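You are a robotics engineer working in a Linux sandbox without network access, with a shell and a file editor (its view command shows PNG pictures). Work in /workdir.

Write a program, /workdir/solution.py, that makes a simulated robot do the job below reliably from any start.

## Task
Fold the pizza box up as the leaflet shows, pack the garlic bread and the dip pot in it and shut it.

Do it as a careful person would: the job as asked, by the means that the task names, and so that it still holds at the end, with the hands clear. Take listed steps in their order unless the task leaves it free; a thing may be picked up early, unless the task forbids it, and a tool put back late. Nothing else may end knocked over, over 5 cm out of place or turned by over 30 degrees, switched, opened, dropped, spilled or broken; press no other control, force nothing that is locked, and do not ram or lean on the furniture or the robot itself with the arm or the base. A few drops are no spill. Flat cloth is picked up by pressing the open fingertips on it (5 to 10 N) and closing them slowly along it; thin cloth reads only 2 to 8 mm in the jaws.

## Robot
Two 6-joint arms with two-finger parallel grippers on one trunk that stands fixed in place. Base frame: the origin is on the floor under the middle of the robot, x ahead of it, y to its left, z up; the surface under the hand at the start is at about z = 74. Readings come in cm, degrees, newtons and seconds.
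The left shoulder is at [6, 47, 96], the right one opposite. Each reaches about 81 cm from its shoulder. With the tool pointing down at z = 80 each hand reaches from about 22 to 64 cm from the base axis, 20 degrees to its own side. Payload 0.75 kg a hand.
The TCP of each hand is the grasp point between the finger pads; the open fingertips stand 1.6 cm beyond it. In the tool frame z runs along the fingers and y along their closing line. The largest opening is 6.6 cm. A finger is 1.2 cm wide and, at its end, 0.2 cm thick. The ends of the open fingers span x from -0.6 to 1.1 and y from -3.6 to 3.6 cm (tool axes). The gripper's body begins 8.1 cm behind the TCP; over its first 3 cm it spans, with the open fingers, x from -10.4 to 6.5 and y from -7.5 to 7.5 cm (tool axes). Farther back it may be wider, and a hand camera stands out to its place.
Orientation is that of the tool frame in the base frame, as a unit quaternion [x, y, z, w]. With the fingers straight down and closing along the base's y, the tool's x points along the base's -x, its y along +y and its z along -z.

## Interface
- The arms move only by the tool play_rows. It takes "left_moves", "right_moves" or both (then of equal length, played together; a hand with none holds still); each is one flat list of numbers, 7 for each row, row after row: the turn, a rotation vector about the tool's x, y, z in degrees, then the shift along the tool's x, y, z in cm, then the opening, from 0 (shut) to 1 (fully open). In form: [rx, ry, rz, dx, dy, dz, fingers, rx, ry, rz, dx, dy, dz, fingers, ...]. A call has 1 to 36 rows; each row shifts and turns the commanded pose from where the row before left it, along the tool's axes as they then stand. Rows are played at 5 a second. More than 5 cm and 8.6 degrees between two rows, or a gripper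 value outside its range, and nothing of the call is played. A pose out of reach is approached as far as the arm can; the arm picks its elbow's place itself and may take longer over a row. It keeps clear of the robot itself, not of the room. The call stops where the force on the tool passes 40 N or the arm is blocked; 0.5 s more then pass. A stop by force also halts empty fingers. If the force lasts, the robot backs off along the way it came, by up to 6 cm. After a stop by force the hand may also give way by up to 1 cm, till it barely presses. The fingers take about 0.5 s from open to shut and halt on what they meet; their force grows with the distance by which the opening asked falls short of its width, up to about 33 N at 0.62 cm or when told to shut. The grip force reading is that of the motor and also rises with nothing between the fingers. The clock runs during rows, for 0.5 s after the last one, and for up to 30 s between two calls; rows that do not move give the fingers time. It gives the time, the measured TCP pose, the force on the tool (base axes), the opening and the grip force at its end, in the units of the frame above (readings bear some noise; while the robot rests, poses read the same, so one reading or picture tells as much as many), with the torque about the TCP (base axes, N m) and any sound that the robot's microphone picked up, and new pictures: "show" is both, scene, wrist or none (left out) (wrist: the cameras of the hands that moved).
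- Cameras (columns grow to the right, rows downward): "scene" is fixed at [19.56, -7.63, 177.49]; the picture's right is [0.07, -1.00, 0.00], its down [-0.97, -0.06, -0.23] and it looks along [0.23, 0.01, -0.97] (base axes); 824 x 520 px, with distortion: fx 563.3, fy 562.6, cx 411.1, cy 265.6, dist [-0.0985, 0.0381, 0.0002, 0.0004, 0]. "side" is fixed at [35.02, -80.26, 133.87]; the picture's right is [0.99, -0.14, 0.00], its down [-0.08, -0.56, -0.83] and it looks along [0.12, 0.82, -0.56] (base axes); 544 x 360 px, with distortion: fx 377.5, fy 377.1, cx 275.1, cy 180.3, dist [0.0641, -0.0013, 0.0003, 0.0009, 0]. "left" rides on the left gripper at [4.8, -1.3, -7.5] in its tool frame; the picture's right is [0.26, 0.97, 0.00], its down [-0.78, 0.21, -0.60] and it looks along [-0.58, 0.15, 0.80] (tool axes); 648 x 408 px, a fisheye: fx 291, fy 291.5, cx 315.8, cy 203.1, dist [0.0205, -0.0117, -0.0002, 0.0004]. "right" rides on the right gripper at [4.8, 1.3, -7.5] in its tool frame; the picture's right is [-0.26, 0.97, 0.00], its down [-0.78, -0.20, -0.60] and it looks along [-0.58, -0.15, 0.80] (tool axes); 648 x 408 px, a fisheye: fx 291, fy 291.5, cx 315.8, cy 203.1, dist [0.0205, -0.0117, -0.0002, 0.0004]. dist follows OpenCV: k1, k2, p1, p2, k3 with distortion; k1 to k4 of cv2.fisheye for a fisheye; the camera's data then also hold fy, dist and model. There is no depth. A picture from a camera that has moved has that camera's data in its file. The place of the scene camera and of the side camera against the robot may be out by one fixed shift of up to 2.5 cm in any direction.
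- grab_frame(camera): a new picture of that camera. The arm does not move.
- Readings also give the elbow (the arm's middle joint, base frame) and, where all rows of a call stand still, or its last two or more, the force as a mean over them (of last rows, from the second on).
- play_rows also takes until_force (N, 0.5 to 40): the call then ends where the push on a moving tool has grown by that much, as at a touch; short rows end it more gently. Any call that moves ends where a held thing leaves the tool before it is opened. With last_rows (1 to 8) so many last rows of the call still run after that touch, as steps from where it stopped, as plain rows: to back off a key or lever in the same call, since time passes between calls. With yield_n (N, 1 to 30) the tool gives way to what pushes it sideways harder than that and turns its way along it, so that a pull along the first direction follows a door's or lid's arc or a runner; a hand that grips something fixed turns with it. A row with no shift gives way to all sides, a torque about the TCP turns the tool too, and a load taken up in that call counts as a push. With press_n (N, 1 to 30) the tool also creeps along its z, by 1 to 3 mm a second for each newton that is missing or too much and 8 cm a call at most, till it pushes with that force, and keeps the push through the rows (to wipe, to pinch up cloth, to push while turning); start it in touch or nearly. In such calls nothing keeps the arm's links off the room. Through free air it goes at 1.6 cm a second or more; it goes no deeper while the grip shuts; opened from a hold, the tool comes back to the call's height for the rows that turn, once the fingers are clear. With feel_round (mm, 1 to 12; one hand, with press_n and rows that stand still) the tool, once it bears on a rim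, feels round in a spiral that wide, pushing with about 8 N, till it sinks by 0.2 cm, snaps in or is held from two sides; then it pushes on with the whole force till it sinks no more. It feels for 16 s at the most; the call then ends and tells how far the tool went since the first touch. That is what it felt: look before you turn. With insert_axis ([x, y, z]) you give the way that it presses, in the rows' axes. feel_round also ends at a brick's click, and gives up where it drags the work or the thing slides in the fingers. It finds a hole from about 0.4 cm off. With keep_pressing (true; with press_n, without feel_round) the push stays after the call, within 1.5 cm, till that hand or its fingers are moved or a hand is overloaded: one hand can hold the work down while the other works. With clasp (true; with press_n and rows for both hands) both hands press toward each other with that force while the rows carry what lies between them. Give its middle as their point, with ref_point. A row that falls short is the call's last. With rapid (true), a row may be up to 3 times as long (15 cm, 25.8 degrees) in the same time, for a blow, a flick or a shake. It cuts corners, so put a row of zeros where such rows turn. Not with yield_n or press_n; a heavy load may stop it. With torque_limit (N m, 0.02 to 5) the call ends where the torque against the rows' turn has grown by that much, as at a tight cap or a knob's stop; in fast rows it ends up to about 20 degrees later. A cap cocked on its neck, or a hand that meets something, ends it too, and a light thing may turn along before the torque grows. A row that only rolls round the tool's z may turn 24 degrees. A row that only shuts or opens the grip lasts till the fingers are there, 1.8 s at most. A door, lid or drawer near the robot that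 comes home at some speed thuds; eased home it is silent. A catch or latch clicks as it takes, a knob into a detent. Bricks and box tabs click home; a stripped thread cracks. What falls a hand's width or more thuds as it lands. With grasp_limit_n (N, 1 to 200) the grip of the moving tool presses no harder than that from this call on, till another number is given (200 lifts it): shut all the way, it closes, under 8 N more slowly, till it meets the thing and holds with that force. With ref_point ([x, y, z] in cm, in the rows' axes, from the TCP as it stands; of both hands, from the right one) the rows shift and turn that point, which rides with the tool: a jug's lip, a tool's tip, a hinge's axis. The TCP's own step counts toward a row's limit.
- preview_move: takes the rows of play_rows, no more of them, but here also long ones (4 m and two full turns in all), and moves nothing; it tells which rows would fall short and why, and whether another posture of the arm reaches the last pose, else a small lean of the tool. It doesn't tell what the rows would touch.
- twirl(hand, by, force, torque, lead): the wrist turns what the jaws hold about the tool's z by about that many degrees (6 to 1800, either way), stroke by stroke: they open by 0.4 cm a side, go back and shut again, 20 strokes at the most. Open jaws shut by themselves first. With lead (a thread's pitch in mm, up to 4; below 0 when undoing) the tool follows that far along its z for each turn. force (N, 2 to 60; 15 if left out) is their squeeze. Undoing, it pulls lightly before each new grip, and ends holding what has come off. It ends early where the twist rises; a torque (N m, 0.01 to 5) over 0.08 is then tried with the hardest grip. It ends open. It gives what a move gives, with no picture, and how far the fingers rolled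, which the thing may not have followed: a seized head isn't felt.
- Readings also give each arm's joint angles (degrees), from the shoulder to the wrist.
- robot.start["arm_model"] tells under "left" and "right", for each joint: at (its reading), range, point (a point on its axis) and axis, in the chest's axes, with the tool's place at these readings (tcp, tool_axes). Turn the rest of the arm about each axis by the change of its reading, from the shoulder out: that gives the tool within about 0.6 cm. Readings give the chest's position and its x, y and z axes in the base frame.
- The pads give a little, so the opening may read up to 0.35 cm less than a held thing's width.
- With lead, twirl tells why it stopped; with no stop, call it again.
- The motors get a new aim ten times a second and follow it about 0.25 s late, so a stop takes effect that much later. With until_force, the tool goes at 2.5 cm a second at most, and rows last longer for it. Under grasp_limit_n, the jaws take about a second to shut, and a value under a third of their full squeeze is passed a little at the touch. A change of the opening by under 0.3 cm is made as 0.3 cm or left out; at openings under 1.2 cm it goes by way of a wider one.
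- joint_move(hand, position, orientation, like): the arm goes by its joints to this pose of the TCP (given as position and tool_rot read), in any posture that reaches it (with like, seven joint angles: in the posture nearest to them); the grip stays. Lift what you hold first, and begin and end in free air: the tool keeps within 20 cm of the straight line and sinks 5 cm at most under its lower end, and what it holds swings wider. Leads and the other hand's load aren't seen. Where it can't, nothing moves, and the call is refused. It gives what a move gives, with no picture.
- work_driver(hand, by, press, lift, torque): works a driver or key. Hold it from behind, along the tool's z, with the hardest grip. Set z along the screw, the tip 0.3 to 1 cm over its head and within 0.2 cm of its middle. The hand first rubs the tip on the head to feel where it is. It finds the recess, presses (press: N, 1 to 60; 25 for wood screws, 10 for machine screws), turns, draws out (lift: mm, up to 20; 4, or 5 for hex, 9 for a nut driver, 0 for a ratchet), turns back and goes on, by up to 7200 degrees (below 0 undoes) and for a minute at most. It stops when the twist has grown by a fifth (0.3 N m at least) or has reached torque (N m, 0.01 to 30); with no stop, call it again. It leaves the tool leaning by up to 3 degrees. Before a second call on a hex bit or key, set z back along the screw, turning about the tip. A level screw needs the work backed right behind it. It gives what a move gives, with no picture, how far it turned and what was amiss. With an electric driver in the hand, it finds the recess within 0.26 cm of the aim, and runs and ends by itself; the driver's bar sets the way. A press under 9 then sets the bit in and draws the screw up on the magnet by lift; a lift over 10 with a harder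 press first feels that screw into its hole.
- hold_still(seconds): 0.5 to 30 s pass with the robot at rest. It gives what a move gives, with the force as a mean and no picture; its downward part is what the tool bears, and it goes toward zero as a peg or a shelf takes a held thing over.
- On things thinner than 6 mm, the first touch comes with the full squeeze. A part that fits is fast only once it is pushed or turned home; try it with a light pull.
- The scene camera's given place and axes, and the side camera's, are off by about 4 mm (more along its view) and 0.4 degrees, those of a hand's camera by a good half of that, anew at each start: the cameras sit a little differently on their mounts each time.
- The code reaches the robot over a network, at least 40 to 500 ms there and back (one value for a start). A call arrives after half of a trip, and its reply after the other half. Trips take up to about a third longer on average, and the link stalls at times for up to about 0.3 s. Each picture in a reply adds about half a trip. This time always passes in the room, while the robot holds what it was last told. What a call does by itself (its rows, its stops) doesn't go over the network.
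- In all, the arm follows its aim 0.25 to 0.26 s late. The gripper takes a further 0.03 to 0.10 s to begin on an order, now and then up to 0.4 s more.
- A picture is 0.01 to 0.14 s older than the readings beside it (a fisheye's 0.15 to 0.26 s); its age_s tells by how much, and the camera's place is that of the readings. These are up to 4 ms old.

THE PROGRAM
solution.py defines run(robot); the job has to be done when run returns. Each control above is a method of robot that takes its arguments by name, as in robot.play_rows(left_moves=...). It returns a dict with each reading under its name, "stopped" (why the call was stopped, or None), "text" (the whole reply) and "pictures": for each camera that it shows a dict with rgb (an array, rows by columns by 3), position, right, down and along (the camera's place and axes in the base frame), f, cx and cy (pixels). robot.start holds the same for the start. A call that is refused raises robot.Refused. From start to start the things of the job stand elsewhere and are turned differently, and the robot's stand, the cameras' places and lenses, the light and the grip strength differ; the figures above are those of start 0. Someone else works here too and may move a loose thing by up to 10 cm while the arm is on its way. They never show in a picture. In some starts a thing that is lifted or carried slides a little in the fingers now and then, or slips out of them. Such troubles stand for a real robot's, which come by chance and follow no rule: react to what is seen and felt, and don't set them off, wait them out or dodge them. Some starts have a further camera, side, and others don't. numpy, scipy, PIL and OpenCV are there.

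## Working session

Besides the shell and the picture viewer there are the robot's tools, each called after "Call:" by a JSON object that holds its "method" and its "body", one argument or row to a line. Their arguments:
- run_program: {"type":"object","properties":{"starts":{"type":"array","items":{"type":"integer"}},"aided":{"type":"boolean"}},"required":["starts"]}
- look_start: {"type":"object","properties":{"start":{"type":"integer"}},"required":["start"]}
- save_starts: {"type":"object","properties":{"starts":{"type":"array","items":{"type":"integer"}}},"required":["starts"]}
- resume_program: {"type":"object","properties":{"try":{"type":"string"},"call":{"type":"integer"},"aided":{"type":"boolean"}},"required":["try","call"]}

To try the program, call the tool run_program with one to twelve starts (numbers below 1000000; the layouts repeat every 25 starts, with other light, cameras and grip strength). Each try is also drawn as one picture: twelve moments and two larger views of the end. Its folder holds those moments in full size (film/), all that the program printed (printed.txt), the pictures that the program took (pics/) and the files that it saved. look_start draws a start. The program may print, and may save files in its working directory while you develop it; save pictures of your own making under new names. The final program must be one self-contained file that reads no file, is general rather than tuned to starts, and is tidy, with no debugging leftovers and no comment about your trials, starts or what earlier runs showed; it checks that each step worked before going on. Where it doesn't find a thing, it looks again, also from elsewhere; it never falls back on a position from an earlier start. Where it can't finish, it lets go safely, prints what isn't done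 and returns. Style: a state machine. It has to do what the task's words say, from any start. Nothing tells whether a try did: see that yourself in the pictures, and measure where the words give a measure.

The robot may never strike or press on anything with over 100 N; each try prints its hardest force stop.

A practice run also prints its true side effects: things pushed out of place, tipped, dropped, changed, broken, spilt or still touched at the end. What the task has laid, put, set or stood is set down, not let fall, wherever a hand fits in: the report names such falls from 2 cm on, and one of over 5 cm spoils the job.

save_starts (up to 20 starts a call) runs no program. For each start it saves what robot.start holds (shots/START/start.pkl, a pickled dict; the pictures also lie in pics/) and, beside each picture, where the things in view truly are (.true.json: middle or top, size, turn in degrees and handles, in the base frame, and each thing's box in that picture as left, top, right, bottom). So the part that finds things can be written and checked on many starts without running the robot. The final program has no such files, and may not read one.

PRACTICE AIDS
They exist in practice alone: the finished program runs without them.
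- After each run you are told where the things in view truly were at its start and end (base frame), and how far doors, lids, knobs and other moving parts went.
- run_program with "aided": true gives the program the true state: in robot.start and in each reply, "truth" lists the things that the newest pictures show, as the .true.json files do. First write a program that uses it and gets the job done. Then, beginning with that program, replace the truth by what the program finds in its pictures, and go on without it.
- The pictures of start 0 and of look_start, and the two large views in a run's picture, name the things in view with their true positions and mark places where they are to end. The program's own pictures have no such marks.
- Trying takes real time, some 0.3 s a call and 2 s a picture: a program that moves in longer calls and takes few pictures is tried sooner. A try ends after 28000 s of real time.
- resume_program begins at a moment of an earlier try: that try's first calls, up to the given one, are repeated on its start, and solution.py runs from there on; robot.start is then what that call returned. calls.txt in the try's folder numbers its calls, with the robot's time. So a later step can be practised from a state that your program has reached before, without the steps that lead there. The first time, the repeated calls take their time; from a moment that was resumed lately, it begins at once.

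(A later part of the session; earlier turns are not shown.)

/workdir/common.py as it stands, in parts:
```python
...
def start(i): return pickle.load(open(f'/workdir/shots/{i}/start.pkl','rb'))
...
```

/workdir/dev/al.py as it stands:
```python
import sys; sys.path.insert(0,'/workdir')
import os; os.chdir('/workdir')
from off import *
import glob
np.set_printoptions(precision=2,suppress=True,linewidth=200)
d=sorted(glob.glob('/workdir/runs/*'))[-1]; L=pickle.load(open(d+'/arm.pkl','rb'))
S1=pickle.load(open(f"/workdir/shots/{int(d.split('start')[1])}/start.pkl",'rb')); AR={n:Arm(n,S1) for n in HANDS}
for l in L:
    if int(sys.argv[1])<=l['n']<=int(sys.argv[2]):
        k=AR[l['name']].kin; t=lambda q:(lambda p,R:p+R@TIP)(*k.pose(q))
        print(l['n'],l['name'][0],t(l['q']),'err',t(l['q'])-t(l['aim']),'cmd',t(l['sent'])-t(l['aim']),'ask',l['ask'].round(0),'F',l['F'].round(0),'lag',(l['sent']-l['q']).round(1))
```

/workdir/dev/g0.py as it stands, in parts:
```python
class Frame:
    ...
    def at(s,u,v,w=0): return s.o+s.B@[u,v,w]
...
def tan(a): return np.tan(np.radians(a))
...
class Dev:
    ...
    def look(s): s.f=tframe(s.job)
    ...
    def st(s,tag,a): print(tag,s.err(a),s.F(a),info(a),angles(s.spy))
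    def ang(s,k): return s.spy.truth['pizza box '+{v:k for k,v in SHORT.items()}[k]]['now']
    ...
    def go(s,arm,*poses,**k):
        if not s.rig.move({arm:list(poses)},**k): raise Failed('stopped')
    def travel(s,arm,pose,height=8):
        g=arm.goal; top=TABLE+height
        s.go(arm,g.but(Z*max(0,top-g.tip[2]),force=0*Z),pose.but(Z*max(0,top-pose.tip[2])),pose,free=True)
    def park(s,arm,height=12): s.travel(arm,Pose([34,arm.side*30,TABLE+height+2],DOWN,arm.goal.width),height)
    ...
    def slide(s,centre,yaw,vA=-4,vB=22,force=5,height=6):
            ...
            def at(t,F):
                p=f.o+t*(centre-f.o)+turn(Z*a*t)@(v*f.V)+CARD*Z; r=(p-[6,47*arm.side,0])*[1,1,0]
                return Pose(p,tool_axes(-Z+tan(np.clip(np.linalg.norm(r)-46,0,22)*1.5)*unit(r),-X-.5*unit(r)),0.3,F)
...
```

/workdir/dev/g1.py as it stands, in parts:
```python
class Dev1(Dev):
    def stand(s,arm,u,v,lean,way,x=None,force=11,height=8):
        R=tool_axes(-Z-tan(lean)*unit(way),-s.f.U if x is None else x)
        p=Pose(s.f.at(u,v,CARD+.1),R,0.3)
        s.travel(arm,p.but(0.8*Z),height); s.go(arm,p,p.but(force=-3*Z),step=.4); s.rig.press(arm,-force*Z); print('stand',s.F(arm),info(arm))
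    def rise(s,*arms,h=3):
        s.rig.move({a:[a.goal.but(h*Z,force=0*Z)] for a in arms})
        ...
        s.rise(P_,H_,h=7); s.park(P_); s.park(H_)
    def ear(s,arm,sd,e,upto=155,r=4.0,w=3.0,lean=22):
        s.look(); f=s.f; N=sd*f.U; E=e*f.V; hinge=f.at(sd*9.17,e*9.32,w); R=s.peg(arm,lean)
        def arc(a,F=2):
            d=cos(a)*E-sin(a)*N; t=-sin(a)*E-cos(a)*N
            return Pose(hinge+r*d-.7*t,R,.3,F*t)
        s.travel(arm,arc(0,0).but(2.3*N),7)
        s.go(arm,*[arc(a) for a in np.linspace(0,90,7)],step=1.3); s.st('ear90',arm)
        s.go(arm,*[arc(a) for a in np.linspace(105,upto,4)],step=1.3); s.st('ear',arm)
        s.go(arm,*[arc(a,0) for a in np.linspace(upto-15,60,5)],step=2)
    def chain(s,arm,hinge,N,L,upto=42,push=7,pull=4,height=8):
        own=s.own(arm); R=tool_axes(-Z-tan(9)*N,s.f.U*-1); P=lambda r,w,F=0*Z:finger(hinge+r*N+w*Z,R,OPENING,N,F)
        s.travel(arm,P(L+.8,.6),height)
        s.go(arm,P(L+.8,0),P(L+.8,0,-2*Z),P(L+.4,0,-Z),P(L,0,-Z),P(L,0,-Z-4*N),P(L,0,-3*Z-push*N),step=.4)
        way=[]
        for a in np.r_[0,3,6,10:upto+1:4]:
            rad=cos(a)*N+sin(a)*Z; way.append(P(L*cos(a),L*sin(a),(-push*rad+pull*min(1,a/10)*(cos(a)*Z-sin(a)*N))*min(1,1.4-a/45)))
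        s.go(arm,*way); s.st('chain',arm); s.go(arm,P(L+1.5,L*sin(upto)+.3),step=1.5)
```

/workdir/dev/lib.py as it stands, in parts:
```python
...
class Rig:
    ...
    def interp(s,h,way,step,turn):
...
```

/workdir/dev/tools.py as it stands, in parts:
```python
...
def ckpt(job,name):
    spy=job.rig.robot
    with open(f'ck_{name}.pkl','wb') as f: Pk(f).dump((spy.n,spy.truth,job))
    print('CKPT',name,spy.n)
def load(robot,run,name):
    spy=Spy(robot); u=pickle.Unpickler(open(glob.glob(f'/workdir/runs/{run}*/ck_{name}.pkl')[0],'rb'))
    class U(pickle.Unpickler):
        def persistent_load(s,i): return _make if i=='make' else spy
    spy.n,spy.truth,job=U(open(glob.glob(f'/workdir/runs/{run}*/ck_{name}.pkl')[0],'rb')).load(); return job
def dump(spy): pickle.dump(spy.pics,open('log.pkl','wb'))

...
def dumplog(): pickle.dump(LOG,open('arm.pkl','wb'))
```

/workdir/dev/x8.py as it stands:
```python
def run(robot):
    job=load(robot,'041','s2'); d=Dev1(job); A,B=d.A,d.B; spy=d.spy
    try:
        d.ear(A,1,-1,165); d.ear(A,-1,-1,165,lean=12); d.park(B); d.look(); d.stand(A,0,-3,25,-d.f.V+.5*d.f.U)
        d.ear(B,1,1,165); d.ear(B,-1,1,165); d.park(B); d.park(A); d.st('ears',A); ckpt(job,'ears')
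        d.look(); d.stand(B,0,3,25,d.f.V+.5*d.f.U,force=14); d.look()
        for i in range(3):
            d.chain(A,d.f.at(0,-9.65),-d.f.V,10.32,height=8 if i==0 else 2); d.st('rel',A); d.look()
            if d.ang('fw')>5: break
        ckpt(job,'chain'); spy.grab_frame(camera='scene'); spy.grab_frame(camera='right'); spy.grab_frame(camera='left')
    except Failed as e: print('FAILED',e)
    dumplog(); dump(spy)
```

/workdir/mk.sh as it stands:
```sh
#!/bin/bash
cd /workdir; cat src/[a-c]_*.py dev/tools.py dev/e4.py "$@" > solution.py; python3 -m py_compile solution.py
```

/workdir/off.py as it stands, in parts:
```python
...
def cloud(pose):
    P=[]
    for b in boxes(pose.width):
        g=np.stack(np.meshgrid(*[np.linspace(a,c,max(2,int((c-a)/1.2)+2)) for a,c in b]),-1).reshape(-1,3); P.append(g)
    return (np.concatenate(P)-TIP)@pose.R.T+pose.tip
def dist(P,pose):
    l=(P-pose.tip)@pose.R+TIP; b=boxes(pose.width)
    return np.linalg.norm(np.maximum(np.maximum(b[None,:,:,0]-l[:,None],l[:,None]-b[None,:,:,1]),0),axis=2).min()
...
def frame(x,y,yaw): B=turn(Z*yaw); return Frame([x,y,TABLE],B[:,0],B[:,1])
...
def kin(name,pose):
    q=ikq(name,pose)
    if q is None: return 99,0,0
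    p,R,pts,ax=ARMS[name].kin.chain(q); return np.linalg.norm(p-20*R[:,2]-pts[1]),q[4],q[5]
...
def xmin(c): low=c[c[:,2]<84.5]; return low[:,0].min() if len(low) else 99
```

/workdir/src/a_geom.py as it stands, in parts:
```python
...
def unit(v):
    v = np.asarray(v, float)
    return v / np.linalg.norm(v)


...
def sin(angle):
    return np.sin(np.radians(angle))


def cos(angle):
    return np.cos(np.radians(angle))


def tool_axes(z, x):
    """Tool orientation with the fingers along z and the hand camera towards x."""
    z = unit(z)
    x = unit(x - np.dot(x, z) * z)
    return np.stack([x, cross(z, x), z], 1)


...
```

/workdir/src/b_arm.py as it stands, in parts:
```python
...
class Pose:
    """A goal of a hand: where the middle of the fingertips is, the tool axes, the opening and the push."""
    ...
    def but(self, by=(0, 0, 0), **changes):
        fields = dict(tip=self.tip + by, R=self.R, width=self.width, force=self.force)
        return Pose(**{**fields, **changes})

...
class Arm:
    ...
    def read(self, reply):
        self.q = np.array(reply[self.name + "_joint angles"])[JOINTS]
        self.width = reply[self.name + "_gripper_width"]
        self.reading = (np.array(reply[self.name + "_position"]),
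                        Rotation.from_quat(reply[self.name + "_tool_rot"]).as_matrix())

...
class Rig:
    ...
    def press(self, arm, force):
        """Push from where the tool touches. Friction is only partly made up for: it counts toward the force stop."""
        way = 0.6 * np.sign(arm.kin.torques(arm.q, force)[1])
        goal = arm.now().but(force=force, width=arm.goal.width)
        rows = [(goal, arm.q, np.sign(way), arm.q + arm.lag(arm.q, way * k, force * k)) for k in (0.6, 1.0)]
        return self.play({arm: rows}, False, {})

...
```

Call:
{"method": "resume_program", "body": {
  "try": "041_start1",
  "call": 65,
  "aided": true
}}

```text
start 1: the program ran to its end; ended at 133 s after 6 calls; force stops 1, the hardest at 40 N; side effects: pizza box left front ear is still touched; picture: runs/042_start1/film.png
truly, at the start (base frame, cm): pizza box middle [38.6, -1.4, 74.1], turned 7.0 degrees; garlic bread middle [56.6, 39.3, 75.2], turned 115.0 degrees; pizza box inside top [38.5, -1.2, 74.3], turned 7.0 degrees; dip pot middle [41.4, -38.5, 75.1], turned 73.0 degrees; pizza box back wall middle [37.0, 10.6, 74.1], turned to -0.0 degrees (shut 90.0, open 0.0); pizza box left back ear middle [25.5, 9.0, 74.1], turned to 0.0 degrees (shut 90.0, open 0.0); pizza box lid middle [35.5, 22.1, 74.1], turned to 0.0 degrees (shut 90.0, open 0.0); pizza box left lid wing middle [24.9, 21.1, 74.1], turned to 0.0 degrees (shut 90.0, open 0.0); pizza box right back ear middle [48.5, 12.1, 74.1], turned to 0.0 degrees (shut 90.0, open 0.0); pizza box left side middle [27.0, -2.9, 74.1], turned to 0.0 degrees (shut 90.0, open 0.0); pizza box left front ear middle [28.7, -15.1, 74.1], turned to -0.0 degrees (shut 90.0, open 0.0); pizza box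 right lid wing middle [46.0, 23.8, 74.1], turned to 0.0 degrees (shut 90.0, open 0.0); pizza box front wall middle [40.1, -13.4, 74.1], turned to -0.0 degrees (shut 90.0, open 0.0); pizza box wall top middle [40.5, -16.2, 74.1], turned to -0.0 degrees (shut 90.0, open 0.0); pizza box inner wall middle [40.9, -18.9, 74.1], turned to 0.0 degrees (shut 90.0, open 0.0); pizza box right side middle [50.1, 0.1, 74.1], turned to 0.0 degrees (shut 90.0, open 0.0)
truly, at the end (base frame, cm): pizza box middle [41.9, -2.4, 74.2], turned 1.0 degrees; garlic bread middle [56.6, 39.3, 75.2], turned 115.0 degrees; pizza box inside top [41.9, -2.3, 74.3], turned 1.0 degrees; dip pot middle [41.4, -38.5, 75.1], turned 73.0 degrees; pizza box left front ear middle [32.8, -14.8, 76.7], turned to 7.5 degrees (shut 90.0, open 0.0); pizza box left side middle [32.3, -2.6, 76.6], turned to 78.8 degrees (shut 90.0, open 0.0); pizza box back wall middle [41.7, 9.7, 74.2], turned to 0.1 degrees (shut 90.0, open 0.0); pizza box right side middle [52.0, -2.3, 76.4], turned to 66.6 degrees (shut 90.0, open 0.0); pizza box front wall middle [42.1, -14.6, 74.2], turned to -0.5 degrees (shut 90.0, open 0.0); pizza box wall top middle [42.1, -17.4, 74.2], turned to 1.0 degrees (shut 90.0, open 0.0); pizza box left back ear middle [32.1, 9.5, 76.5], turned to -1.0 degrees (shut 90.0, open 0.0); pizza box inner wall middle [42.1, -20.1, 74.2], turned to 1.4 degrees (shut 90.0, open 0.0); pizza box right back ear middle [52.1, 9.8, 76.3], turned to -6.0 degrees (shut 90.0, open 0.0); pizza box right front ear middle [49.5, -12.2, 77.6], turned to 78.7 degrees (shut 90.0, open 0.0); pizza box lid middle [41.6, 21.3, 74.2], turned to 0.0 degrees (shut 90.0, open 0.0); pizza box left lid wing middle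 [30.9, 21.5, 74.2], turned to 0.1 degrees (shut 90.0, open 0.0)
truly, parts that move: pizza box back wall turns from 90 (shut) to 0 (open) degrees: -0 at the start, -0 to 0.1 on the way, 0.1 at the end; pizza box left back ear turns from 90 (shut) to 0 (open) degrees: 0 at the start, -4.7 to 0 on the way, -1 at the end; pizza box lid turns from 90 (shut) to 0 (open) degrees: 0 at the start, 0 to 0 on the way, 0 at the end; pizza box left lid wing turns from 90 (shut) to 0 (open) degrees: 0 at the start, 0 to 0.1 on the way, 0.1 at the end; pizza box right back ear turns from 90 (shut) to 0 (open) degrees: 0 at the start, -6.2 to 0 on the way, -6 at the end; pizza box left side turns from 90 (shut) to 0 (open) degrees: 0 at the start, 0 to 137.4 on the way, 78.8 at the end; pizza box left front ear turns from 90 (shut) to 0 (open) degrees: -0 at the start, -4.7 to 7.5 on the way, 7.5 at the end; pizza box right lid wing turns from 90 (shut) to 0 (open) degrees: 0 at the start, 0 to 0 on the way, 0 at the end
ear90 [0.03 0.22 0.14] F17 d43 p34 Ls=69 Rs=88 Lfe=-1 Rfe=91 Lbe=-1 Rbe=-6 box=[38.5, -3.7, 74.1] -9 t0
ear [ 0.2  -0.26  0.05] F16 d48 p40 Ls=69 Rs=67 Lfe=-1 Rfe=155 Lbe=-1 Rbe=-6 box=[38.5, -3.7, 74.1] -9 t0
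   TEXT 71 stops so far: 1, the hardest at 40 N
   TEXT 71 stopped in row 8 (right hand): the force on the tool passed its limit at 40 N (the readings are from after the stop); the commanded pose is now the measured one
stopped: stopped in row 8 (right hand): the force on the tool passed its limit at 40 N (the readings are from after the stop); the commanded pose is now the measured one
FAILED stopped
```

```bash
cd /workdir && python3 dev/al.py 69 72; python3 - <<'EOF'
import cv2
im=cv2.imread('/workdir/runs/042_start1/film.png'); print(im.shape); cv2.imwrite('/workdir/m1.png',im[400:,:])
EOF
```

```text
69 r [ 42.75 -16.45  77.27] err [-0.11 -0.03  0.06] cmd [0.69 0.1  1.84] ask [0. 0. 0.] F [14.  9. -7.] lag [-0.5 -2.  -0.3  0.1  0.4 -0.5]
70 r [ 24.43 -14.75  77.07] err [-0.04  0.16  0.  ] cmd [-0.01  0.05  0.01] ask [0. 0. 0.] F [2. 3. 6.] lag [-0.2 -0.   0.   0.3  0.3 -0.9]
71 r [ 30.6  -13.43  76.87] err [0. 0. 0.] cmd [0. 0. 0.] ask [0. 0. 0.] F [4. 6. 1.] lag [0. 0. 0. 0. 0. 0.]
(1000, 1280, 3)
```

View /workdir/m1.png

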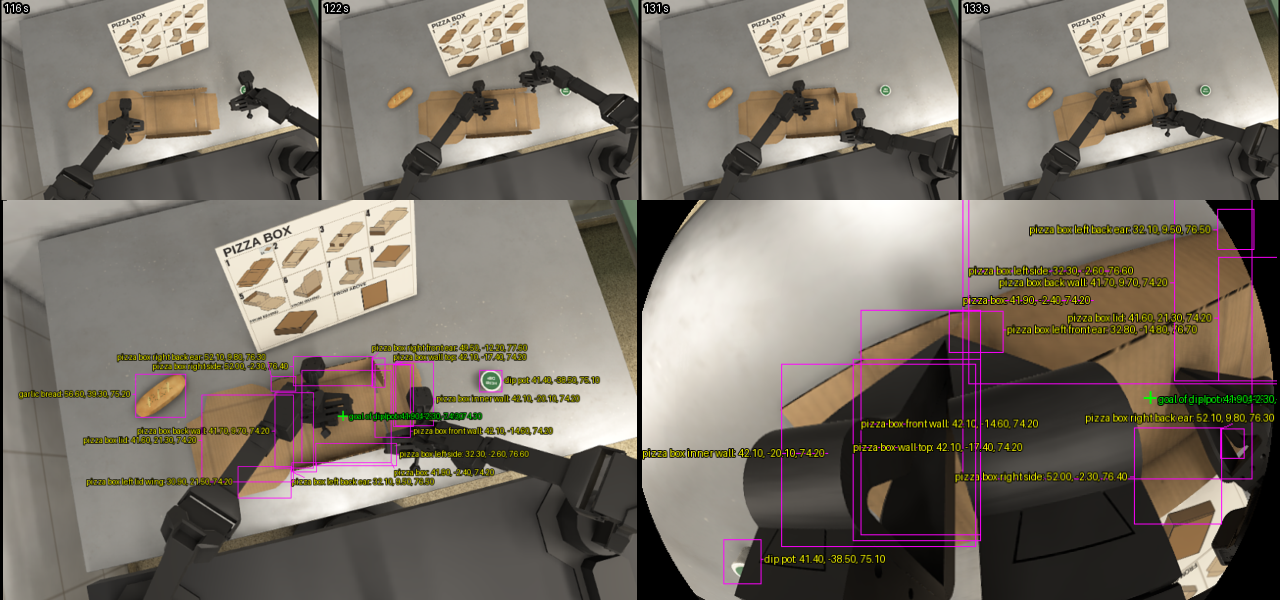

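```bash
cd /workdir && python3 - <<'EOF'
p='dev/g1.py'; s=open(p).read()
a=s.index("    def ear(s"); b=s.index("    def chain(s")
s=s[:a]+'''    def ear(s,arm,sd,e,upto=165,r=4.3,lean=0):
        s.look(); f=s.f; N=sd*f.U; E=e*f.V; hinge=f.at(sd*9.17,e*9.32,0)
        def arc(a,F=2):
            d=cos(a)*E-sin(a)*N; t=-sin(a)*E-cos(a)*N
            R=tool_axes(-Z+tan(np.interp(a,[25,80,165],[18,12,8]))*t-tan(lean)*E,-f.U)
            return Pose(hinge+r*d-.6*t+Z*np.interp(a,[30,90,150],[1.3,2.2,1.8])+.3*N*cos(min(a,90)),R,.3,F*t)
        s.travel(arm,arc(0,0).but(1.8*N),7.5)
        s.go(arm,*[arc(a) for a in np.linspace(0,30,4)],step=1.3); s.st('ear30',arm)
        s.go(arm,*[arc(a) for a in np.linspace(45,90,4)],step=1.3); s.st('ear90',arm)
        s.go(arm,*[arc(a) for a in np.linspace(105,upto,5)],step=1.3); s.st('ear',arm)
        s.go(arm,*[arc(a,0) for a in np.linspace(upto-15,60,5)],step=2)
'''+s[b:]
open(p,'w').write(s)
EOF
sed -i 's/d.ear(A,1,-1,165); d.ear(A,-1,-1,165,lean=12)/d.ear(A,1,-1,lean=15); d.ear(A,-1,-1)/; s/d.ear(B,1,1,165); d.ear(B,-1,1,165)/d.ear(B,1,1,lean=25); d.ear(B,-1,1)/' dev/x8.py; ./mk.sh dev/g0.py dev/g1.py dev/x8.py
```

```text
(no output)
```

Call:
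{"method": "resume_program", "body": {
  "try": "041_start1",
  "call": 65,
  "aided": true
}}

```text
start 1: the program ran to its end; ended at 131 s after 6 calls; force stops 0; side effects: pizza box is still touched; picture: runs/043_start1/film.png
truly, at the start (base frame, cm): pizza box middle [38.6, -1.4, 74.1], turned 7.0 degrees; garlic bread middle [56.6, 39.3, 75.2], turned 115.0 degrees; pizza box inside top [38.5, -1.2, 74.3], turned 7.0 degrees; dip pot middle [41.4, -38.5, 75.1], turned 73.0 degrees; pizza box back wall middle [37.0, 10.6, 74.1], turned to -0.0 degrees (shut 90.0, open 0.0); pizza box left back ear middle [25.5, 9.0, 74.1], turned to 0.0 degrees (shut 90.0, open 0.0); pizza box lid middle [35.5, 22.1, 74.1], turned to 0.0 degrees (shut 90.0, open 0.0); pizza box left lid wing middle [24.9, 21.1, 74.1], turned to 0.0 degrees (shut 90.0, open 0.0); pizza box right back ear middle [48.5, 12.1, 74.1], turned to 0.0 degrees (shut 90.0, open 0.0); pizza box left side middle [27.0, -2.9, 74.1], turned to 0.0 degrees (shut 90.0, open 0.0); pizza box left front ear middle [28.7, -15.1, 74.1], turned to -0.0 degrees (shut 90.0, open 0.0); pizza box right lid wing middle [46.0, 23.8, 74.1], turned to 0.0 degrees (shut 90.0, open 0.0); pizza box front wall middle [40.1, -13.4, 74.1], turned to -0.0 degrees (shut 90.0, open 0.0); pizza box wall top middle [40.5, -16.2, 74.1], turned to -0.0 degrees (shut 90.0, open 0.0); pizza box inner wall middle [40.9, -18.9, 74.1], turned to 0.0 degrees (shut 90.0, open 0.0); pizza box right side middle [50.1, 0.1, 74.1], turned to 0.0 degrees (shut 90.0, open 0.0)
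truly, at the end (base frame, cm): pizza box middle [38.5, -3.8, 74.1], turned -9.0 degrees; garlic bread middle [56.6, 39.3, 75.2], turned 115.0 degrees; pizza box inside top [38.5, -3.6, 74.3], turned -9.0 degrees; dip pot middle [41.4, -38.5, 75.1], turned 73.0 degrees; pizza box left front ear middle [26.6, -14.2, 76.4], turned to -0.7 degrees (shut 90.0, open 0.0); pizza box back wall middle [40.5, 8.2, 74.1], turned to 0.0 degrees (shut 90.0, open 0.0); pizza box right side middle [48.4, -5.4, 76.5], turned to 69.5 degrees (shut 90.0, open 0.0); pizza box left side middle [28.6, -2.1, 76.5], turned to 69.4 degrees (shut 90.0, open 0.0); pizza box right back ear middle [50.6, 6.4, 76.3], turned to -6.1 degrees (shut 90.0, open 0.0); pizza box front wall middle [36.5, -15.7, 74.2], turned to 0.0 degrees (shut 90.0, open 0.0); pizza box wall top middle [36.0, -18.5, 74.2], turned to -0.0 degrees (shut 90.0, open 0.0); pizza box inner wall middle [35.6, -21.2, 74.2], turned to -0.0 degrees (shut 90.0, open 0.0); pizza box left back ear middle [30.6, 9.8, 76.4], turned to -0.7 degrees (shut 90.0, open 0.0); pizza box right front ear middle [44.1, -14.6, 77.5], turned to 81.6 degrees (shut 90.0, open 0.0); pizza box lid middle [42.4, 19.7, 74.1], turned to -0.0 degrees (shut 90.0, open 0.0); pizza box right lid wing middle [52.9, 18.2, 74.2], turned to 0.0 degrees (shut 90.0, open 0.0)
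truly, parts that move: pizza box back wall turns from 90 (shut) to 0 (open) degrees: -0 at the start, -0 to -0 on the way, 0 at the end; pizza box left back ear turns from 90 (shut) to 0 (open) degrees: 0 at the start, -0.7 to 0 on the way, -0.7 at the end; pizza box lid turns from 90 (shut) to 0 (open) degrees: 0 at the start, 0 to 0 on the way, -0 at the end; pizza box left lid wing turns from 90 (shut) to 0 (open) degrees: 0 at the start, 0 to 0 on the way, 0 at the end; pizza box right back ear turns from 90 (shut) to 0 (open) degrees: 0 at the start, -6.1 to 0 on the way, -6.1 at the end; pizza box left side turns from 90 (shut) to 0 (open) degrees: 0 at the start, 0 to 69.4 on the way, 69.4 at the end; pizza box left front ear turns from 90 (shut) to 0 (open) degrees: -0 at the start, -0.7 to -0 on the way, -0.7 at the end; pizza box right lid wing turns from 90 (shut) to 0 (open) degrees: 0 at the start, 0 to 0 on the way, 0 at the end
ear30 [-0.18  0.21 -0.06] F21 d47 p54 Ls=69 Rs=85 Lfe=-1 Rfe=33 Lbe=-1 Rbe=-6 box=[38.5, -3.7, 74.1] -9 t0
ear90 [0.01 0.14 0.07] F18 d42 p31 Ls=69 Rs=79 Lfe=-1 Rfe=92 Lbe=-1 Rbe=-6 box=[38.5, -3.7, 74.1] -9 t0
ear [ 0.02 -0.16  0.16] F19 d47 p34 Ls=69 Rs=70 Lfe=-1 Rfe=161 Lbe=-1 Rbe=-6 box=[38.5, -3.7, 74.1] -9 t0
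   TEXT 71 right hand out of reach, approached as far as the arm can: row 10 (row 10: the arm would meet the robot's body; short by 1.7 cm and 0.0 degrees)
stopped: out of reach
FAILED out of reach
```

```bash
cd /workdir && cat >> dev/g1.py <<'EOF'
    def drag(s,arm,x,y=None):
        s.look(); by=np.array([x-s.f.o[0],0 if y is None else y-s.f.o[1],0]); g=arm.goal; F=g.force
        s.go(arm,g.but(by,force=-9*Z+3*unit(by)),step=1.2); s.rig.press(arm,F); s.look(); s.st('dragged',arm)
EOF
cat > dev/x8.py <<'EOF'
def run(robot):
    job=load(robot,'041','s2'); d=Dev1(job); A,B=d.A,d.B; spy=d.spy
    try:
        d.rig.press(B,-11*Z); d.ear(A,1,-1,lean=15); d.rise(A,h=6); d.drag(B,42); d.ear(A,-1,-1); d.rise(A,B,h=6); d.park(B); d.look(); d.stand(A,0,-3,25,-d.f.V+.5*d.f.U)
        d.drag(A,39,0); d.ear(B,-1,1); d.rise(B,h=6); d.drag(A,35,1); d.ear(B,1,1,lean=25); d.rise(B,h=6); d.drag(A,39,0); d.park(B); d.park(A); d.st('ears',A); ckpt(job,'ears')
        d.look(); d.stand(B,0,3,25,d.f.V+.5*d.f.U,force=14); d.look()
        for i in range(3):
            d.chain(A,d.f.at(0,-9.65),-d.f.V,10.32,height=8 if i==0 else 2); d.st('rel',A); d.look()
            if d.ang('fw')>5: break
        ckpt(job,'chain'); spy.grab_frame(camera='scene'); spy.grab_frame(camera='right'); spy.grab_frame(camera='left')
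    except Failed as e: print('FAILED',e)
    dumplog(); dump(spy)
EOF
sed -i "s/s.st('ear30',arm)/pass/; s/s.st('ear90',arm)/pass/" dev/g1.py; ./mk.sh dev/g0.py dev/g1.py dev/x8.py
```

```text
(no output)
```

Call:
{"method": "resume_program", "body": {
  "try": "041_start1",
  "call": 65,
  "aided": true
}}

```text
start 1: the program ran to its end; ended at 138 s after 12 calls; force stops 1, the hardest at 40 N; side effects: pizza box left front ear is still touched; picture: runs/044_start1/film.png
truly, at the start (base frame, cm): pizza box middle [38.6, -1.4, 74.1], turned 7.0 degrees; garlic bread middle [56.6, 39.3, 75.2], turned 115.0 degrees; pizza box inside top [38.5, -1.2, 74.3], turned 7.0 degrees; dip pot middle [41.4, -38.5, 75.1], turned 73.0 degrees; pizza box back wall middle [37.0, 10.6, 74.1], turned to -0.0 degrees (shut 90.0, open 0.0); pizza box left back ear middle [25.5, 9.0, 74.1], turned to 0.0 degrees (shut 90.0, open 0.0); pizza box lid middle [35.5, 22.1, 74.1], turned to 0.0 degrees (shut 90.0, open 0.0); pizza box left lid wing middle [24.9, 21.1, 74.1], turned to 0.0 degrees (shut 90.0, open 0.0); pizza box right back ear middle [48.5, 12.1, 74.1], turned to 0.0 degrees (shut 90.0, open 0.0); pizza box left side middle [27.0, -2.9, 74.1], turned to 0.0 degrees (shut 90.0, open 0.0); pizza box left front ear middle [28.7, -15.1, 74.1], turned to -0.0 degrees (shut 90.0, open 0.0); pizza box right lid wing middle [46.0, 23.8, 74.1], turned to 0.0 degrees (shut 90.0, open 0.0); pizza box front wall middle [40.1, -13.4, 74.1], turned to -0.0 degrees (shut 90.0, open 0.0); pizza box wall top middle [40.5, -16.2, 74.1], turned to -0.0 degrees (shut 90.0, open 0.0); pizza box inner wall middle [40.9, -18.9, 74.1], turned to 0.0 degrees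 (shut 90.0, open 0.0); pizza box right side middle [50.1, 0.1, 74.1], turned to 0.0 degrees (shut 90.0, open 0.0)
truly, at the end (base frame, cm): pizza box middle [45.8, -1.3, 74.2], turned 3.0 degrees; garlic bread middle [56.6, 39.3, 75.2], turned 115.0 degrees; pizza box inside top [45.8, -1.1, 74.3], turned 3.0 degrees; dip pot middle [41.4, -38.5, 75.1], turned 73.0 degrees; pizza box left front ear middle [37.4, -14.0, 76.7], turned to 13.4 degrees (shut 90.0, open 0.0); pizza box left side middle [36.0, -1.9, 76.5], turned to 74.6 degrees (shut 90.0, open 0.0); pizza box back wall middle [45.1, 10.8, 74.1], turned to 0.0 degrees (shut 90.0, open 0.0); pizza box right side middle [55.8, -0.8, 76.5], turned to 68.9 degrees (shut 90.0, open 0.0); pizza box front wall middle [46.5, -13.4, 74.2], turned to -0.1 degrees (shut 90.0, open 0.0); pizza box wall top middle [46.6, -16.2, 74.2], turned to 0.8 degrees (shut 90.0, open 0.0); pizza box inner wall middle [46.8, -18.9, 74.2], turned to 0.9 degrees (shut 90.0, open 0.0); pizza box left back ear middle [35.3, 10.2, 76.5], turned to -0.8 degrees (shut 90.0, open 0.0); pizza box right front ear middle [53.7, -10.6, 77.5], turned to 82.1 degrees (shut 90.0, open 0.0); pizza box right back ear middle [55.4, 11.3, 76.3], turned to -6.1 degrees (shut 90.0, open 0.0); pizza box lid middle [44.5, 22.4, 74.1], turned to 0.0 degrees (shut 90.0, open 0.0); pizza box left lid wing middle [33.9, 22.1, 74.2], turned to 0.1 degrees (shut 90.0, open 0.0)
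truly, parts that move: pizza box back wall turns from 90 (shut) to 0 (open) degrees: -0 at the start, -0 to 0.3 on the way, 0 at the end; pizza box left back ear turns from 90 (shut) to 0 (open) degrees: 0 at the start, -0.8 to 0 on the way, -0.8 at the end; pizza box lid turns from 90 (shut) to 0 (open) degrees: 0 at the start, 0 to 0 on the way, 0 at the end; pizza box left lid wing turns from 90 (shut) to 0 (open) degrees: 0 at the start, 0 to 0.1 on the way, 0.1 at the end; pizza box right back ear turns from 90 (shut) to 0 (open) degrees: 0 at the start, -6.1 to 0 on the way, -6.1 at the end; pizza box left side turns from 90 (shut) to 0 (open) degrees: 0 at the start, 0 to 95.8 on the way, 74.6 at the end; pizza box left front ear turns from 90 (shut) to 0 (open) degrees: -0 at the start, -0.7 to 32.1 on the way, 13.4 at the end; pizza box right lid wing turns from 90 (shut) to 0 (open) degrees: 0 at the start, 0 to 0 on the way, 0 at the end
ear [ 0.23 -0.11  0.35] F20 d47 p34 Ls=69 Rs=69 Lfe=-1 Rfe=163 Lbe=-1 Rbe=-6 box=[38.5, -3.7, 74.1] -9 t0
dragged [ 0.2   0.14 -0.01] F25 d59 p72 Ls=69 Rs=69 Lfe=-1 Rfe=82 Lbe=-1 Rbe=-6 box=[41.3, -4.2, 74.1] -9 t0
   TEXT 77 stops so far: 1, the hardest at 40 N
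   TEXT 77 stopped in row 4 (right hand): the force on the tool passed its limit at 40 N (the readings are from after the stop); the commanded pose is now the measured one
stopped: stopped in row 4 (right hand): the force on the tool passed its limit at 40 N (the readings are from after the stop); the commanded pose is now the measured one
FAILED stopped
```

```bash
cd /workdir && python3 dev/al.py 72 78; tail -n 8 runs/044_start1/calls.txt; python3 - <<'EOF'
import cv2
im=cv2.imread('/workdir/runs/044_start1/film.png'); cv2.imwrite('/workdir/m1.png',im[400:,:])
EOF
```

```text
72 r [ 42.74 -16.54  82.19] err [ 0.03 -0.17  0.07] cmd [0.96 0.26 2.27] ask [0. 0. 0.] F [-3. -2. -9.] lag [-0.1 -1.9 -1.3 -0.4  0.7  0.3]
73 l [41.6  -0.98 73.87] err [-0.64 -0.43  0.01] cmd [ 0.5   0.84 -1.17] ask [ 3.  0. -9.] F [-22.  15.  17.] lag [-1.2  1.3 -0.7 -1.3  0.1  0.3]
74 l [41.81 -0.87 73.85] err [ 0.21  0.11 -0.01] cmd [-0.2   0.72 -1.53] ask [ -0.  -0. -11.] F [ 15. -13.  15.] lag [ 0.1  1.   0.7 -0.8 -0.3 -0.3]
75 r [ 27.52 -16.27  75.36] err [-0.14  0.06  0.15] cmd [0.01 0.13 0.14] ask [0. 0. 0.] F [3. 4. 4.] lag [-0.1  0.1 -0.1 -0.3 -0.1 -0.2]
76 r [ 31.76 -16.21  75.43] err [-0.13  0.4   0.19] cmd [0.86 0.59 1.58] ask [2. 1. 0.] F [ 0. 11. -6.] lag [-1.2 -2.1  0.4  0.1 -1.2 -0.4]
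77 r [ 35.06 -14.52  76.19] err [0. 0. 0.] cmd [0. 0. 0.] ask [0. 0. 0.] F [4. 3. 0.] lag [0. 0. 0. 0. 0. 0.]
70 127.9 s play_rows
71 129.5 s play_rows
72 130.4 s play_rows
73 131.6 s play_rows
74 132.6 s play_rows
75 134.9 s play_rows
76 136.5 s play_rows
77 138.3 s play_rows
```

View /workdir/m1.png

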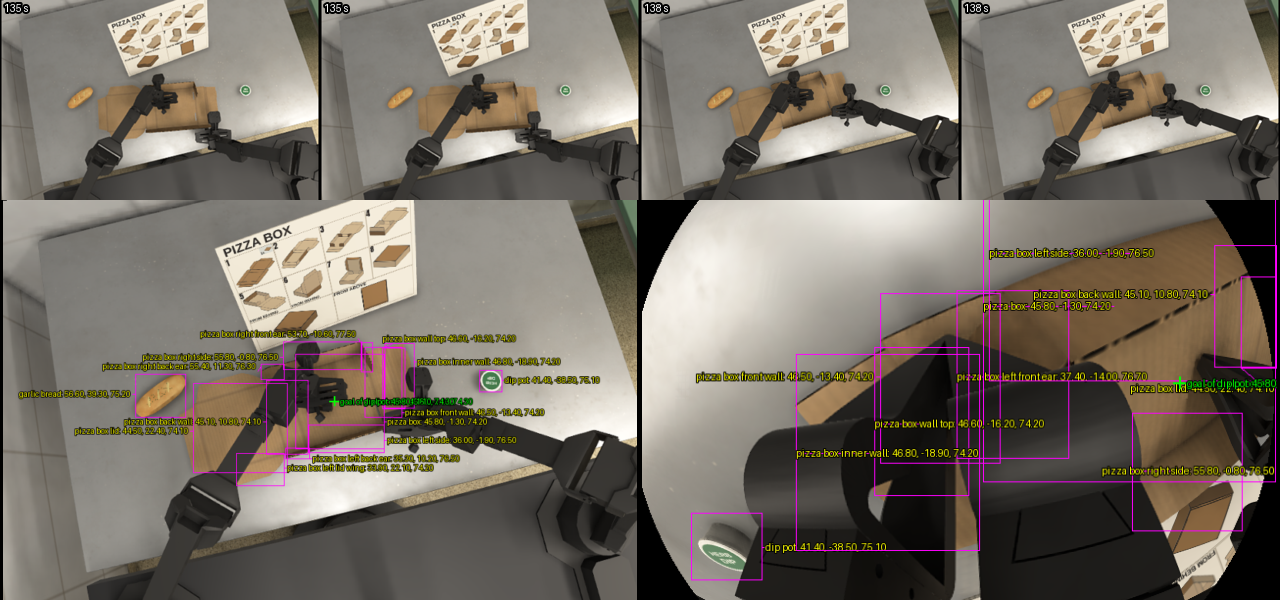

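```bash
cd /workdir && cat > o1.py <<'EOF'
from off import *
def fork(f,sd,e,a,r=4.2,w=2.3,g=82,width=.8):
    N=sd*f.U; E=e*f.V; up=sin(g)*Z+cos(g)*N; out=sin(g)*N-cos(g)*Z
    d=cos(a)*E-sin(a)*out
    return Pose(f.at(sd*9.17,e*9.32,.15)+w*up+r*d,tool_axes(-up,sd*d),width)
for x,y,yaw in ((38,-4,0),(37,-5,0),(37,-7,0)):
  f=frame(x,y,yaw); print('==',x,y,yaw)
  for sd,u,v in ((1,0,2),(-1,3,3),(-1,4,5)):
    H=Pose(f.at(u,v,.4),tool_axes(-Z-tan(25)*unit(f.V-.5*sd*f.U),-f.U),0); out=''
    for a in (0,45,90,130,160):
        P=fork(f,sd,-1,a); d,p,r=kin('right',P); c=cloud(P); out+=f" | d{d:.0f} p{p:.0f} r{r:.0f} x{xmin(c):.0f} g{dist(c,H):.1f}"
    print(sd,'H d%.0f p%.0f'%kin('left',H)[:2],out)
EOF
python3 o1.py
```

```text
== 38 -4 0
1 H d50 p28  | d54 p71 r-58 x45 g5.6 | d52 p68 r-11 x41 g5.0 | d53 p69 r37 x42 g4.3 | d55 p74 r79 x41 g2.5 | d57 p78 r109 x43 g3.1
-1 H d56 p60  | d35 p34 r156 x20 g12.8 | d38 p37 r106 x24 g8.3 | d41 p42 r61 x29 g6.5 | d43 p44 r25 x24 g1.1 | d43 p45 r-2 x21 g2.3
-1 H d55 p60  | d35 p34 r156 x20 g14.7 | d38 p37 r106 x24 g10.4 | d41 p42 r61 x29 g8.6 | d43 p44 r25 x24 g2.9 | d43 p45 r-2 x21 g3.6
== 37 -5 0
1 H d50 p28  | d52 p68 r-59 x44 g5.6 | d51 p66 r-11 x40 g5.0 | d51 p67 r37 x41 g4.3 | d54 p71 r79 x40 g2.5 | d56 p75 r109 x42 g3.1
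-1 H d56 p60  | d34 p32 r157 x19 g12.8 | d37 p36 r107 x23 g8.3 | d40 p40 r62 x28 g6.5 | d42 p43 r25 x23 g1.1 | d42 p43 r-1 x20 g2.3
-1 H d55 p59  | d34 p32 r157 x19 g14.7 | d37 p36 r107 x23 g10.4 | d40 p40 r62 x28 g8.6 | d42 p43 r25 x23 g2.9 | d42 p43 r-1 x20 g3.6
== 37 -7 0
1 H d52 p31  | d51 p66 r-60 x44 g5.6 | d50 p64 r-13 x40 g5.0 | d50 p65 r35 x41 g4.3 | d52 p68 r77 x40 g2.5 | d54 p72 r107 x42 g3.1
-1 H d58 p63  | d32 p30 r156 x19 g12.8 | d35 p34 r106 x23 g8.3 | d38 p38 r61 x28 g6.5 | d40 p40 r24 x23 g1.1 | d40 p41 r-2 x20 g2.3
-1 H d57 p62  | d32 p30 r156 x19 g14.7 | d35 p34 r106 x23 g10.4 | d38 p38 r61 x28 g8.6 | d40 p40 r24 x23 g2.9 | d40 p41 r-2 x20 g3.6
```

```bash
cd /workdir && python3 - <<'EOF'
p='dev/g1.py'; s=open(p).read()
a=s.index("    def ear(s"); b=s.index("    def chain(s")
s=s[:a]+'''    def away(s,arm,p,most=25):
        r=(p-[6,47*arm.side,0])*[1,1,0]; return unit(r)*tan(np.clip((np.linalg.norm(r)-47)*2.5,0,most))
    def ear(s,arm,sd,e,upto=160,r=4.2,w=2.3,g=82):
        s.look(); f=s.f; N=sd*f.U; E=e*f.V; up=sin(g)*Z+cos(g)*N; out=sin(g)*N-cos(g)*Z
        def arc(a,width=.9,F=1.5):
            d=cos(a)*E-sin(a)*out; t=-sin(a)*E-cos(a)*out; p=f.at(sd*9.17,e*9.32,.15)+w*up+r*d
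            return Pose(p+.3*t*min(1,a/20),tool_axes(-up+d*(d@s.away(arm,p)),sd*d),width,F*t)
        s.travel(arm,arc(0,4,0).but(.5*N),7.5)
        s.go(arm,arc(0,2,0),arc(0,.9,0),arc(0,.9,0),*[arc(a) for a in np.linspace(0,30,4)],step=1.3); s.st('ear30',arm)
        s.go(arm,*[arc(a) for a in np.linspace(45,upto,9)],step=1.3); s.st('ear',arm)
        s.go(arm,*[arc(a,F=0) for a in np.linspace(upto-15,85,5)],arc(85,2,0).but(5*Z),step=2)
'''+s[b:]
open(p,'w').write(s)
EOF
cat > dev/x8.py <<'EOF'
def run(robot):
    job=load(robot,'041','sides'); d=Dev1(job); A,B=d.A,d.B; spy=d.spy
    try:
        d.slide([37,-5],5,force=10,height=8); d.park(A); d.look(); f=d.f
        d.stand(B,2,3,22,f.V+.3*f.U,force=16); d.ear(A,1,-1); d.ear(A,-1,-1); d.park(A); d.drag(B,37,1)
        d.rise(B,h=6); d.park(B); d.look(); d.stand(A,2,-3,22,-f.V+.3*f.U,force=16)
        d.ear(B,1,1); d.ear(B,-1,1); d.park(B); d.drag(A,38,-1); d.park(A); d.st('ears',A); ckpt(job,'ears')
        d.look(); d.stand(B,0,3,25,d.f.V+.5*d.f.U,force=14); d.look()
        for i in range(3):
            d.chain(A,d.f.at(0,-9.65),-d.f.V,10.32,height=8 if i==0 else 2); d.st('rel',A); d.look()
            if d.ang('fw')>5: break
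        ckpt(job,'chain'); spy.grab_frame(camera='scene'); spy.grab_frame(camera='right'); spy.grab_frame(camera='left')
    except Failed as e: print('FAILED',e)
    dumplog(); dump(spy)
EOF
./mk.sh dev/g0.py dev/g1.py dev/x8.py
```

```text
(no output)
```

Call:
{"method": "resume_program", "body": {
  "try": "041_start1",
  "call": 60,
  "aided": true
}}

```text
start 1: the program ran to its end; ended at 133 s after 10 calls; force stops 0; side effects: pizza box is still touched; pizza box right front ear is still touched; picture: runs/045_start1/film.png
truly, at the start (base frame, cm): pizza box middle [38.6, -1.4, 74.1], turned 7.0 degrees; garlic bread middle [56.6, 39.3, 75.2], turned 115.0 degrees; pizza box inside top [38.5, -1.2, 74.3], turned 7.0 degrees; dip pot middle [41.4, -38.5, 75.1], turned 73.0 degrees; pizza box back wall middle [37.0, 10.6, 74.1], turned to -0.0 degrees (shut 90.0, open 0.0); pizza box left back ear middle [25.5, 9.0, 74.1], turned to 0.0 degrees (shut 90.0, open 0.0); pizza box lid middle [35.5, 22.1, 74.1], turned to 0.0 degrees (shut 90.0, open 0.0); pizza box left lid wing middle [24.9, 21.1, 74.1], turned to 0.0 degrees (shut 90.0, open 0.0); pizza box right back ear middle [48.5, 12.1, 74.1], turned to 0.0 degrees (shut 90.0, open 0.0); pizza box left side middle [27.0, -2.9, 74.1], turned to 0.0 degrees (shut 90.0, open 0.0); pizza box left front ear middle [28.7, -15.1, 74.1], turned to -0.0 degrees (shut 90.0, open 0.0); pizza box right lid wing middle [46.0, 23.8, 74.1], turned to 0.0 degrees (shut 90.0, open 0.0); pizza box front wall middle [40.1, -13.4, 74.1], turned to -0.0 degrees (shut 90.0, open 0.0); pizza box wall top middle [40.5, -16.2, 74.1], turned to -0.0 degrees (shut 90.0, open 0.0); pizza box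 inner wall middle [40.9, -18.9, 74.1], turned to 0.0 degrees (shut 90.0, open 0.0); pizza box right side middle [50.1, 0.1, 74.1], turned to 0.0 degrees (shut 90.0, open 0.0)
truly, at the end (base frame, cm): pizza box middle [38.2, -5.5, 74.1], turned -10.0 degrees; garlic bread middle [56.6, 39.3, 75.2], turned 115.0 degrees; pizza box inside top [38.2, -5.3, 74.3], turned -10.0 degrees; dip pot middle [41.4, -38.5, 75.1], turned 73.0 degrees; pizza box right front ear middle [45.2, -13.9, 77.1], turned to 140.8 degrees (shut 90.0, open 0.0); pizza box right side middle [48.2, -7.2, 76.4], turned to 67.2 degrees (shut 90.0, open 0.0); pizza box back wall middle [40.3, 6.5, 74.2], turned to 0.0 degrees (shut 90.0, open 0.0); pizza box front wall middle [36.1, -17.4, 74.2], turned to 0.0 degrees (shut 90.0, open 0.0); pizza box right back ear middle [50.5, 4.6, 76.3], turned to -6.1 degrees (shut 90.0, open 0.0); pizza box wall top middle [35.6, -20.1, 74.2], turned to -0.0 degrees (shut 90.0, open 0.0); pizza box left side middle [28.3, -3.7, 76.5], turned to 69.5 degrees (shut 90.0, open 0.0); pizza box inner wall middle [35.1, -22.8, 74.2], turned to -0.0 degrees (shut 90.0, open 0.0); pizza box left back ear middle [30.4, 8.2, 76.4], turned to -0.7 degrees (shut 90.0, open 0.0); pizza box left front ear middle [26.2, -15.8, 76.4], turned to -0.7 degrees (shut 90.0, open 0.0); pizza box lid middle [42.3, 17.9, 74.2], turned to -0.0 degrees (shut 90.0, open 0.0); pizza box right lid wing middle [52.9, 16.4, 74.2], turned to 0.0 degrees (shut 90.0, open 0.0)
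truly, parts that move: pizza box back wall turns from 90 (shut) to 0 (open) degrees: -0 at the start, -0 to -0 on the way, 0 at the end; pizza box left back ear turns from 90 (shut) to 0 (open) degrees: 0 at the start, -4.7 to 0 on the way, -0.7 at the end; pizza box lid turns from 90 (shut) to 0 (open) degrees: 0 at the start, 0 to 0 on the way, -0 at the end; pizza box left lid wing turns from 90 (shut) to 0 (open) degrees: 0 at the start, 0 to 0.1 on the way, 0.1 at the end; pizza box right back ear turns from 90 (shut) to 0 (open) degrees: 0 at the start, -6.2 to 0 on the way, -6.1 at the end; pizza box left side turns from 90 (shut) to 0 (open) degrees: 0 at the start, 0 to 137.4 on the way, 69.5 at the end; pizza box left front ear turns from 90 (shut) to 0 (open) degrees: -0 at the start, -4.7 to -0 on the way, -0.7 at the end; pizza box right lid wing turns from 90 (shut) to 0 (open) degrees: 0 at the start, 0 to 0 on the way, 0 at the end
stand F21 d58 p65
ear30 [-0.07 -0.02 -0.07] F18 d49 p62 Ls=70 Rs=81 Lfe=-1 Rfe=30 Lbe=-1 Rbe=-6 box=[38.2, -5.5, 74.1] -10 t0
ear [ 0.05 -0.33 -0.3 ] F14 d53 p67 Ls=70 Rs=62 Lfe=-1 Rfe=151 Lbe=-1 Rbe=-6 box=[38.2, -5.5, 74.1] -10 t0
   TEXT 70 stopped in row 4 (right hand): the held thing left the tool; the commanded pose is now the measured one
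stopped: stopped in row 4 (right hand): the held thing left the tool; the commanded pose is now the measured one
FAILED stopped
```

```bash
cd /workdir && cat > dev/x9.py <<'EOF'
def run(robot):
    print({k:v for k,v in robot.start.items() if k not in ('pictures','truth','arm_model','text')})
    r=robot.preview_move(left_moves=[0,0,0,0,0,0,0.05]); print({k:v for k,v in r.items() if k not in ('truth',)})
    r=robot.preview_move(left_moves=[0,0,0,0,0,100,0.05]); print(r['text'][:600])
    r=robot.hold_still(seconds=1); print({k:v for k,v in r.items() if 'force' in k})
EOF
./mk.sh dev/x9.py
```

```text
(no output)
```

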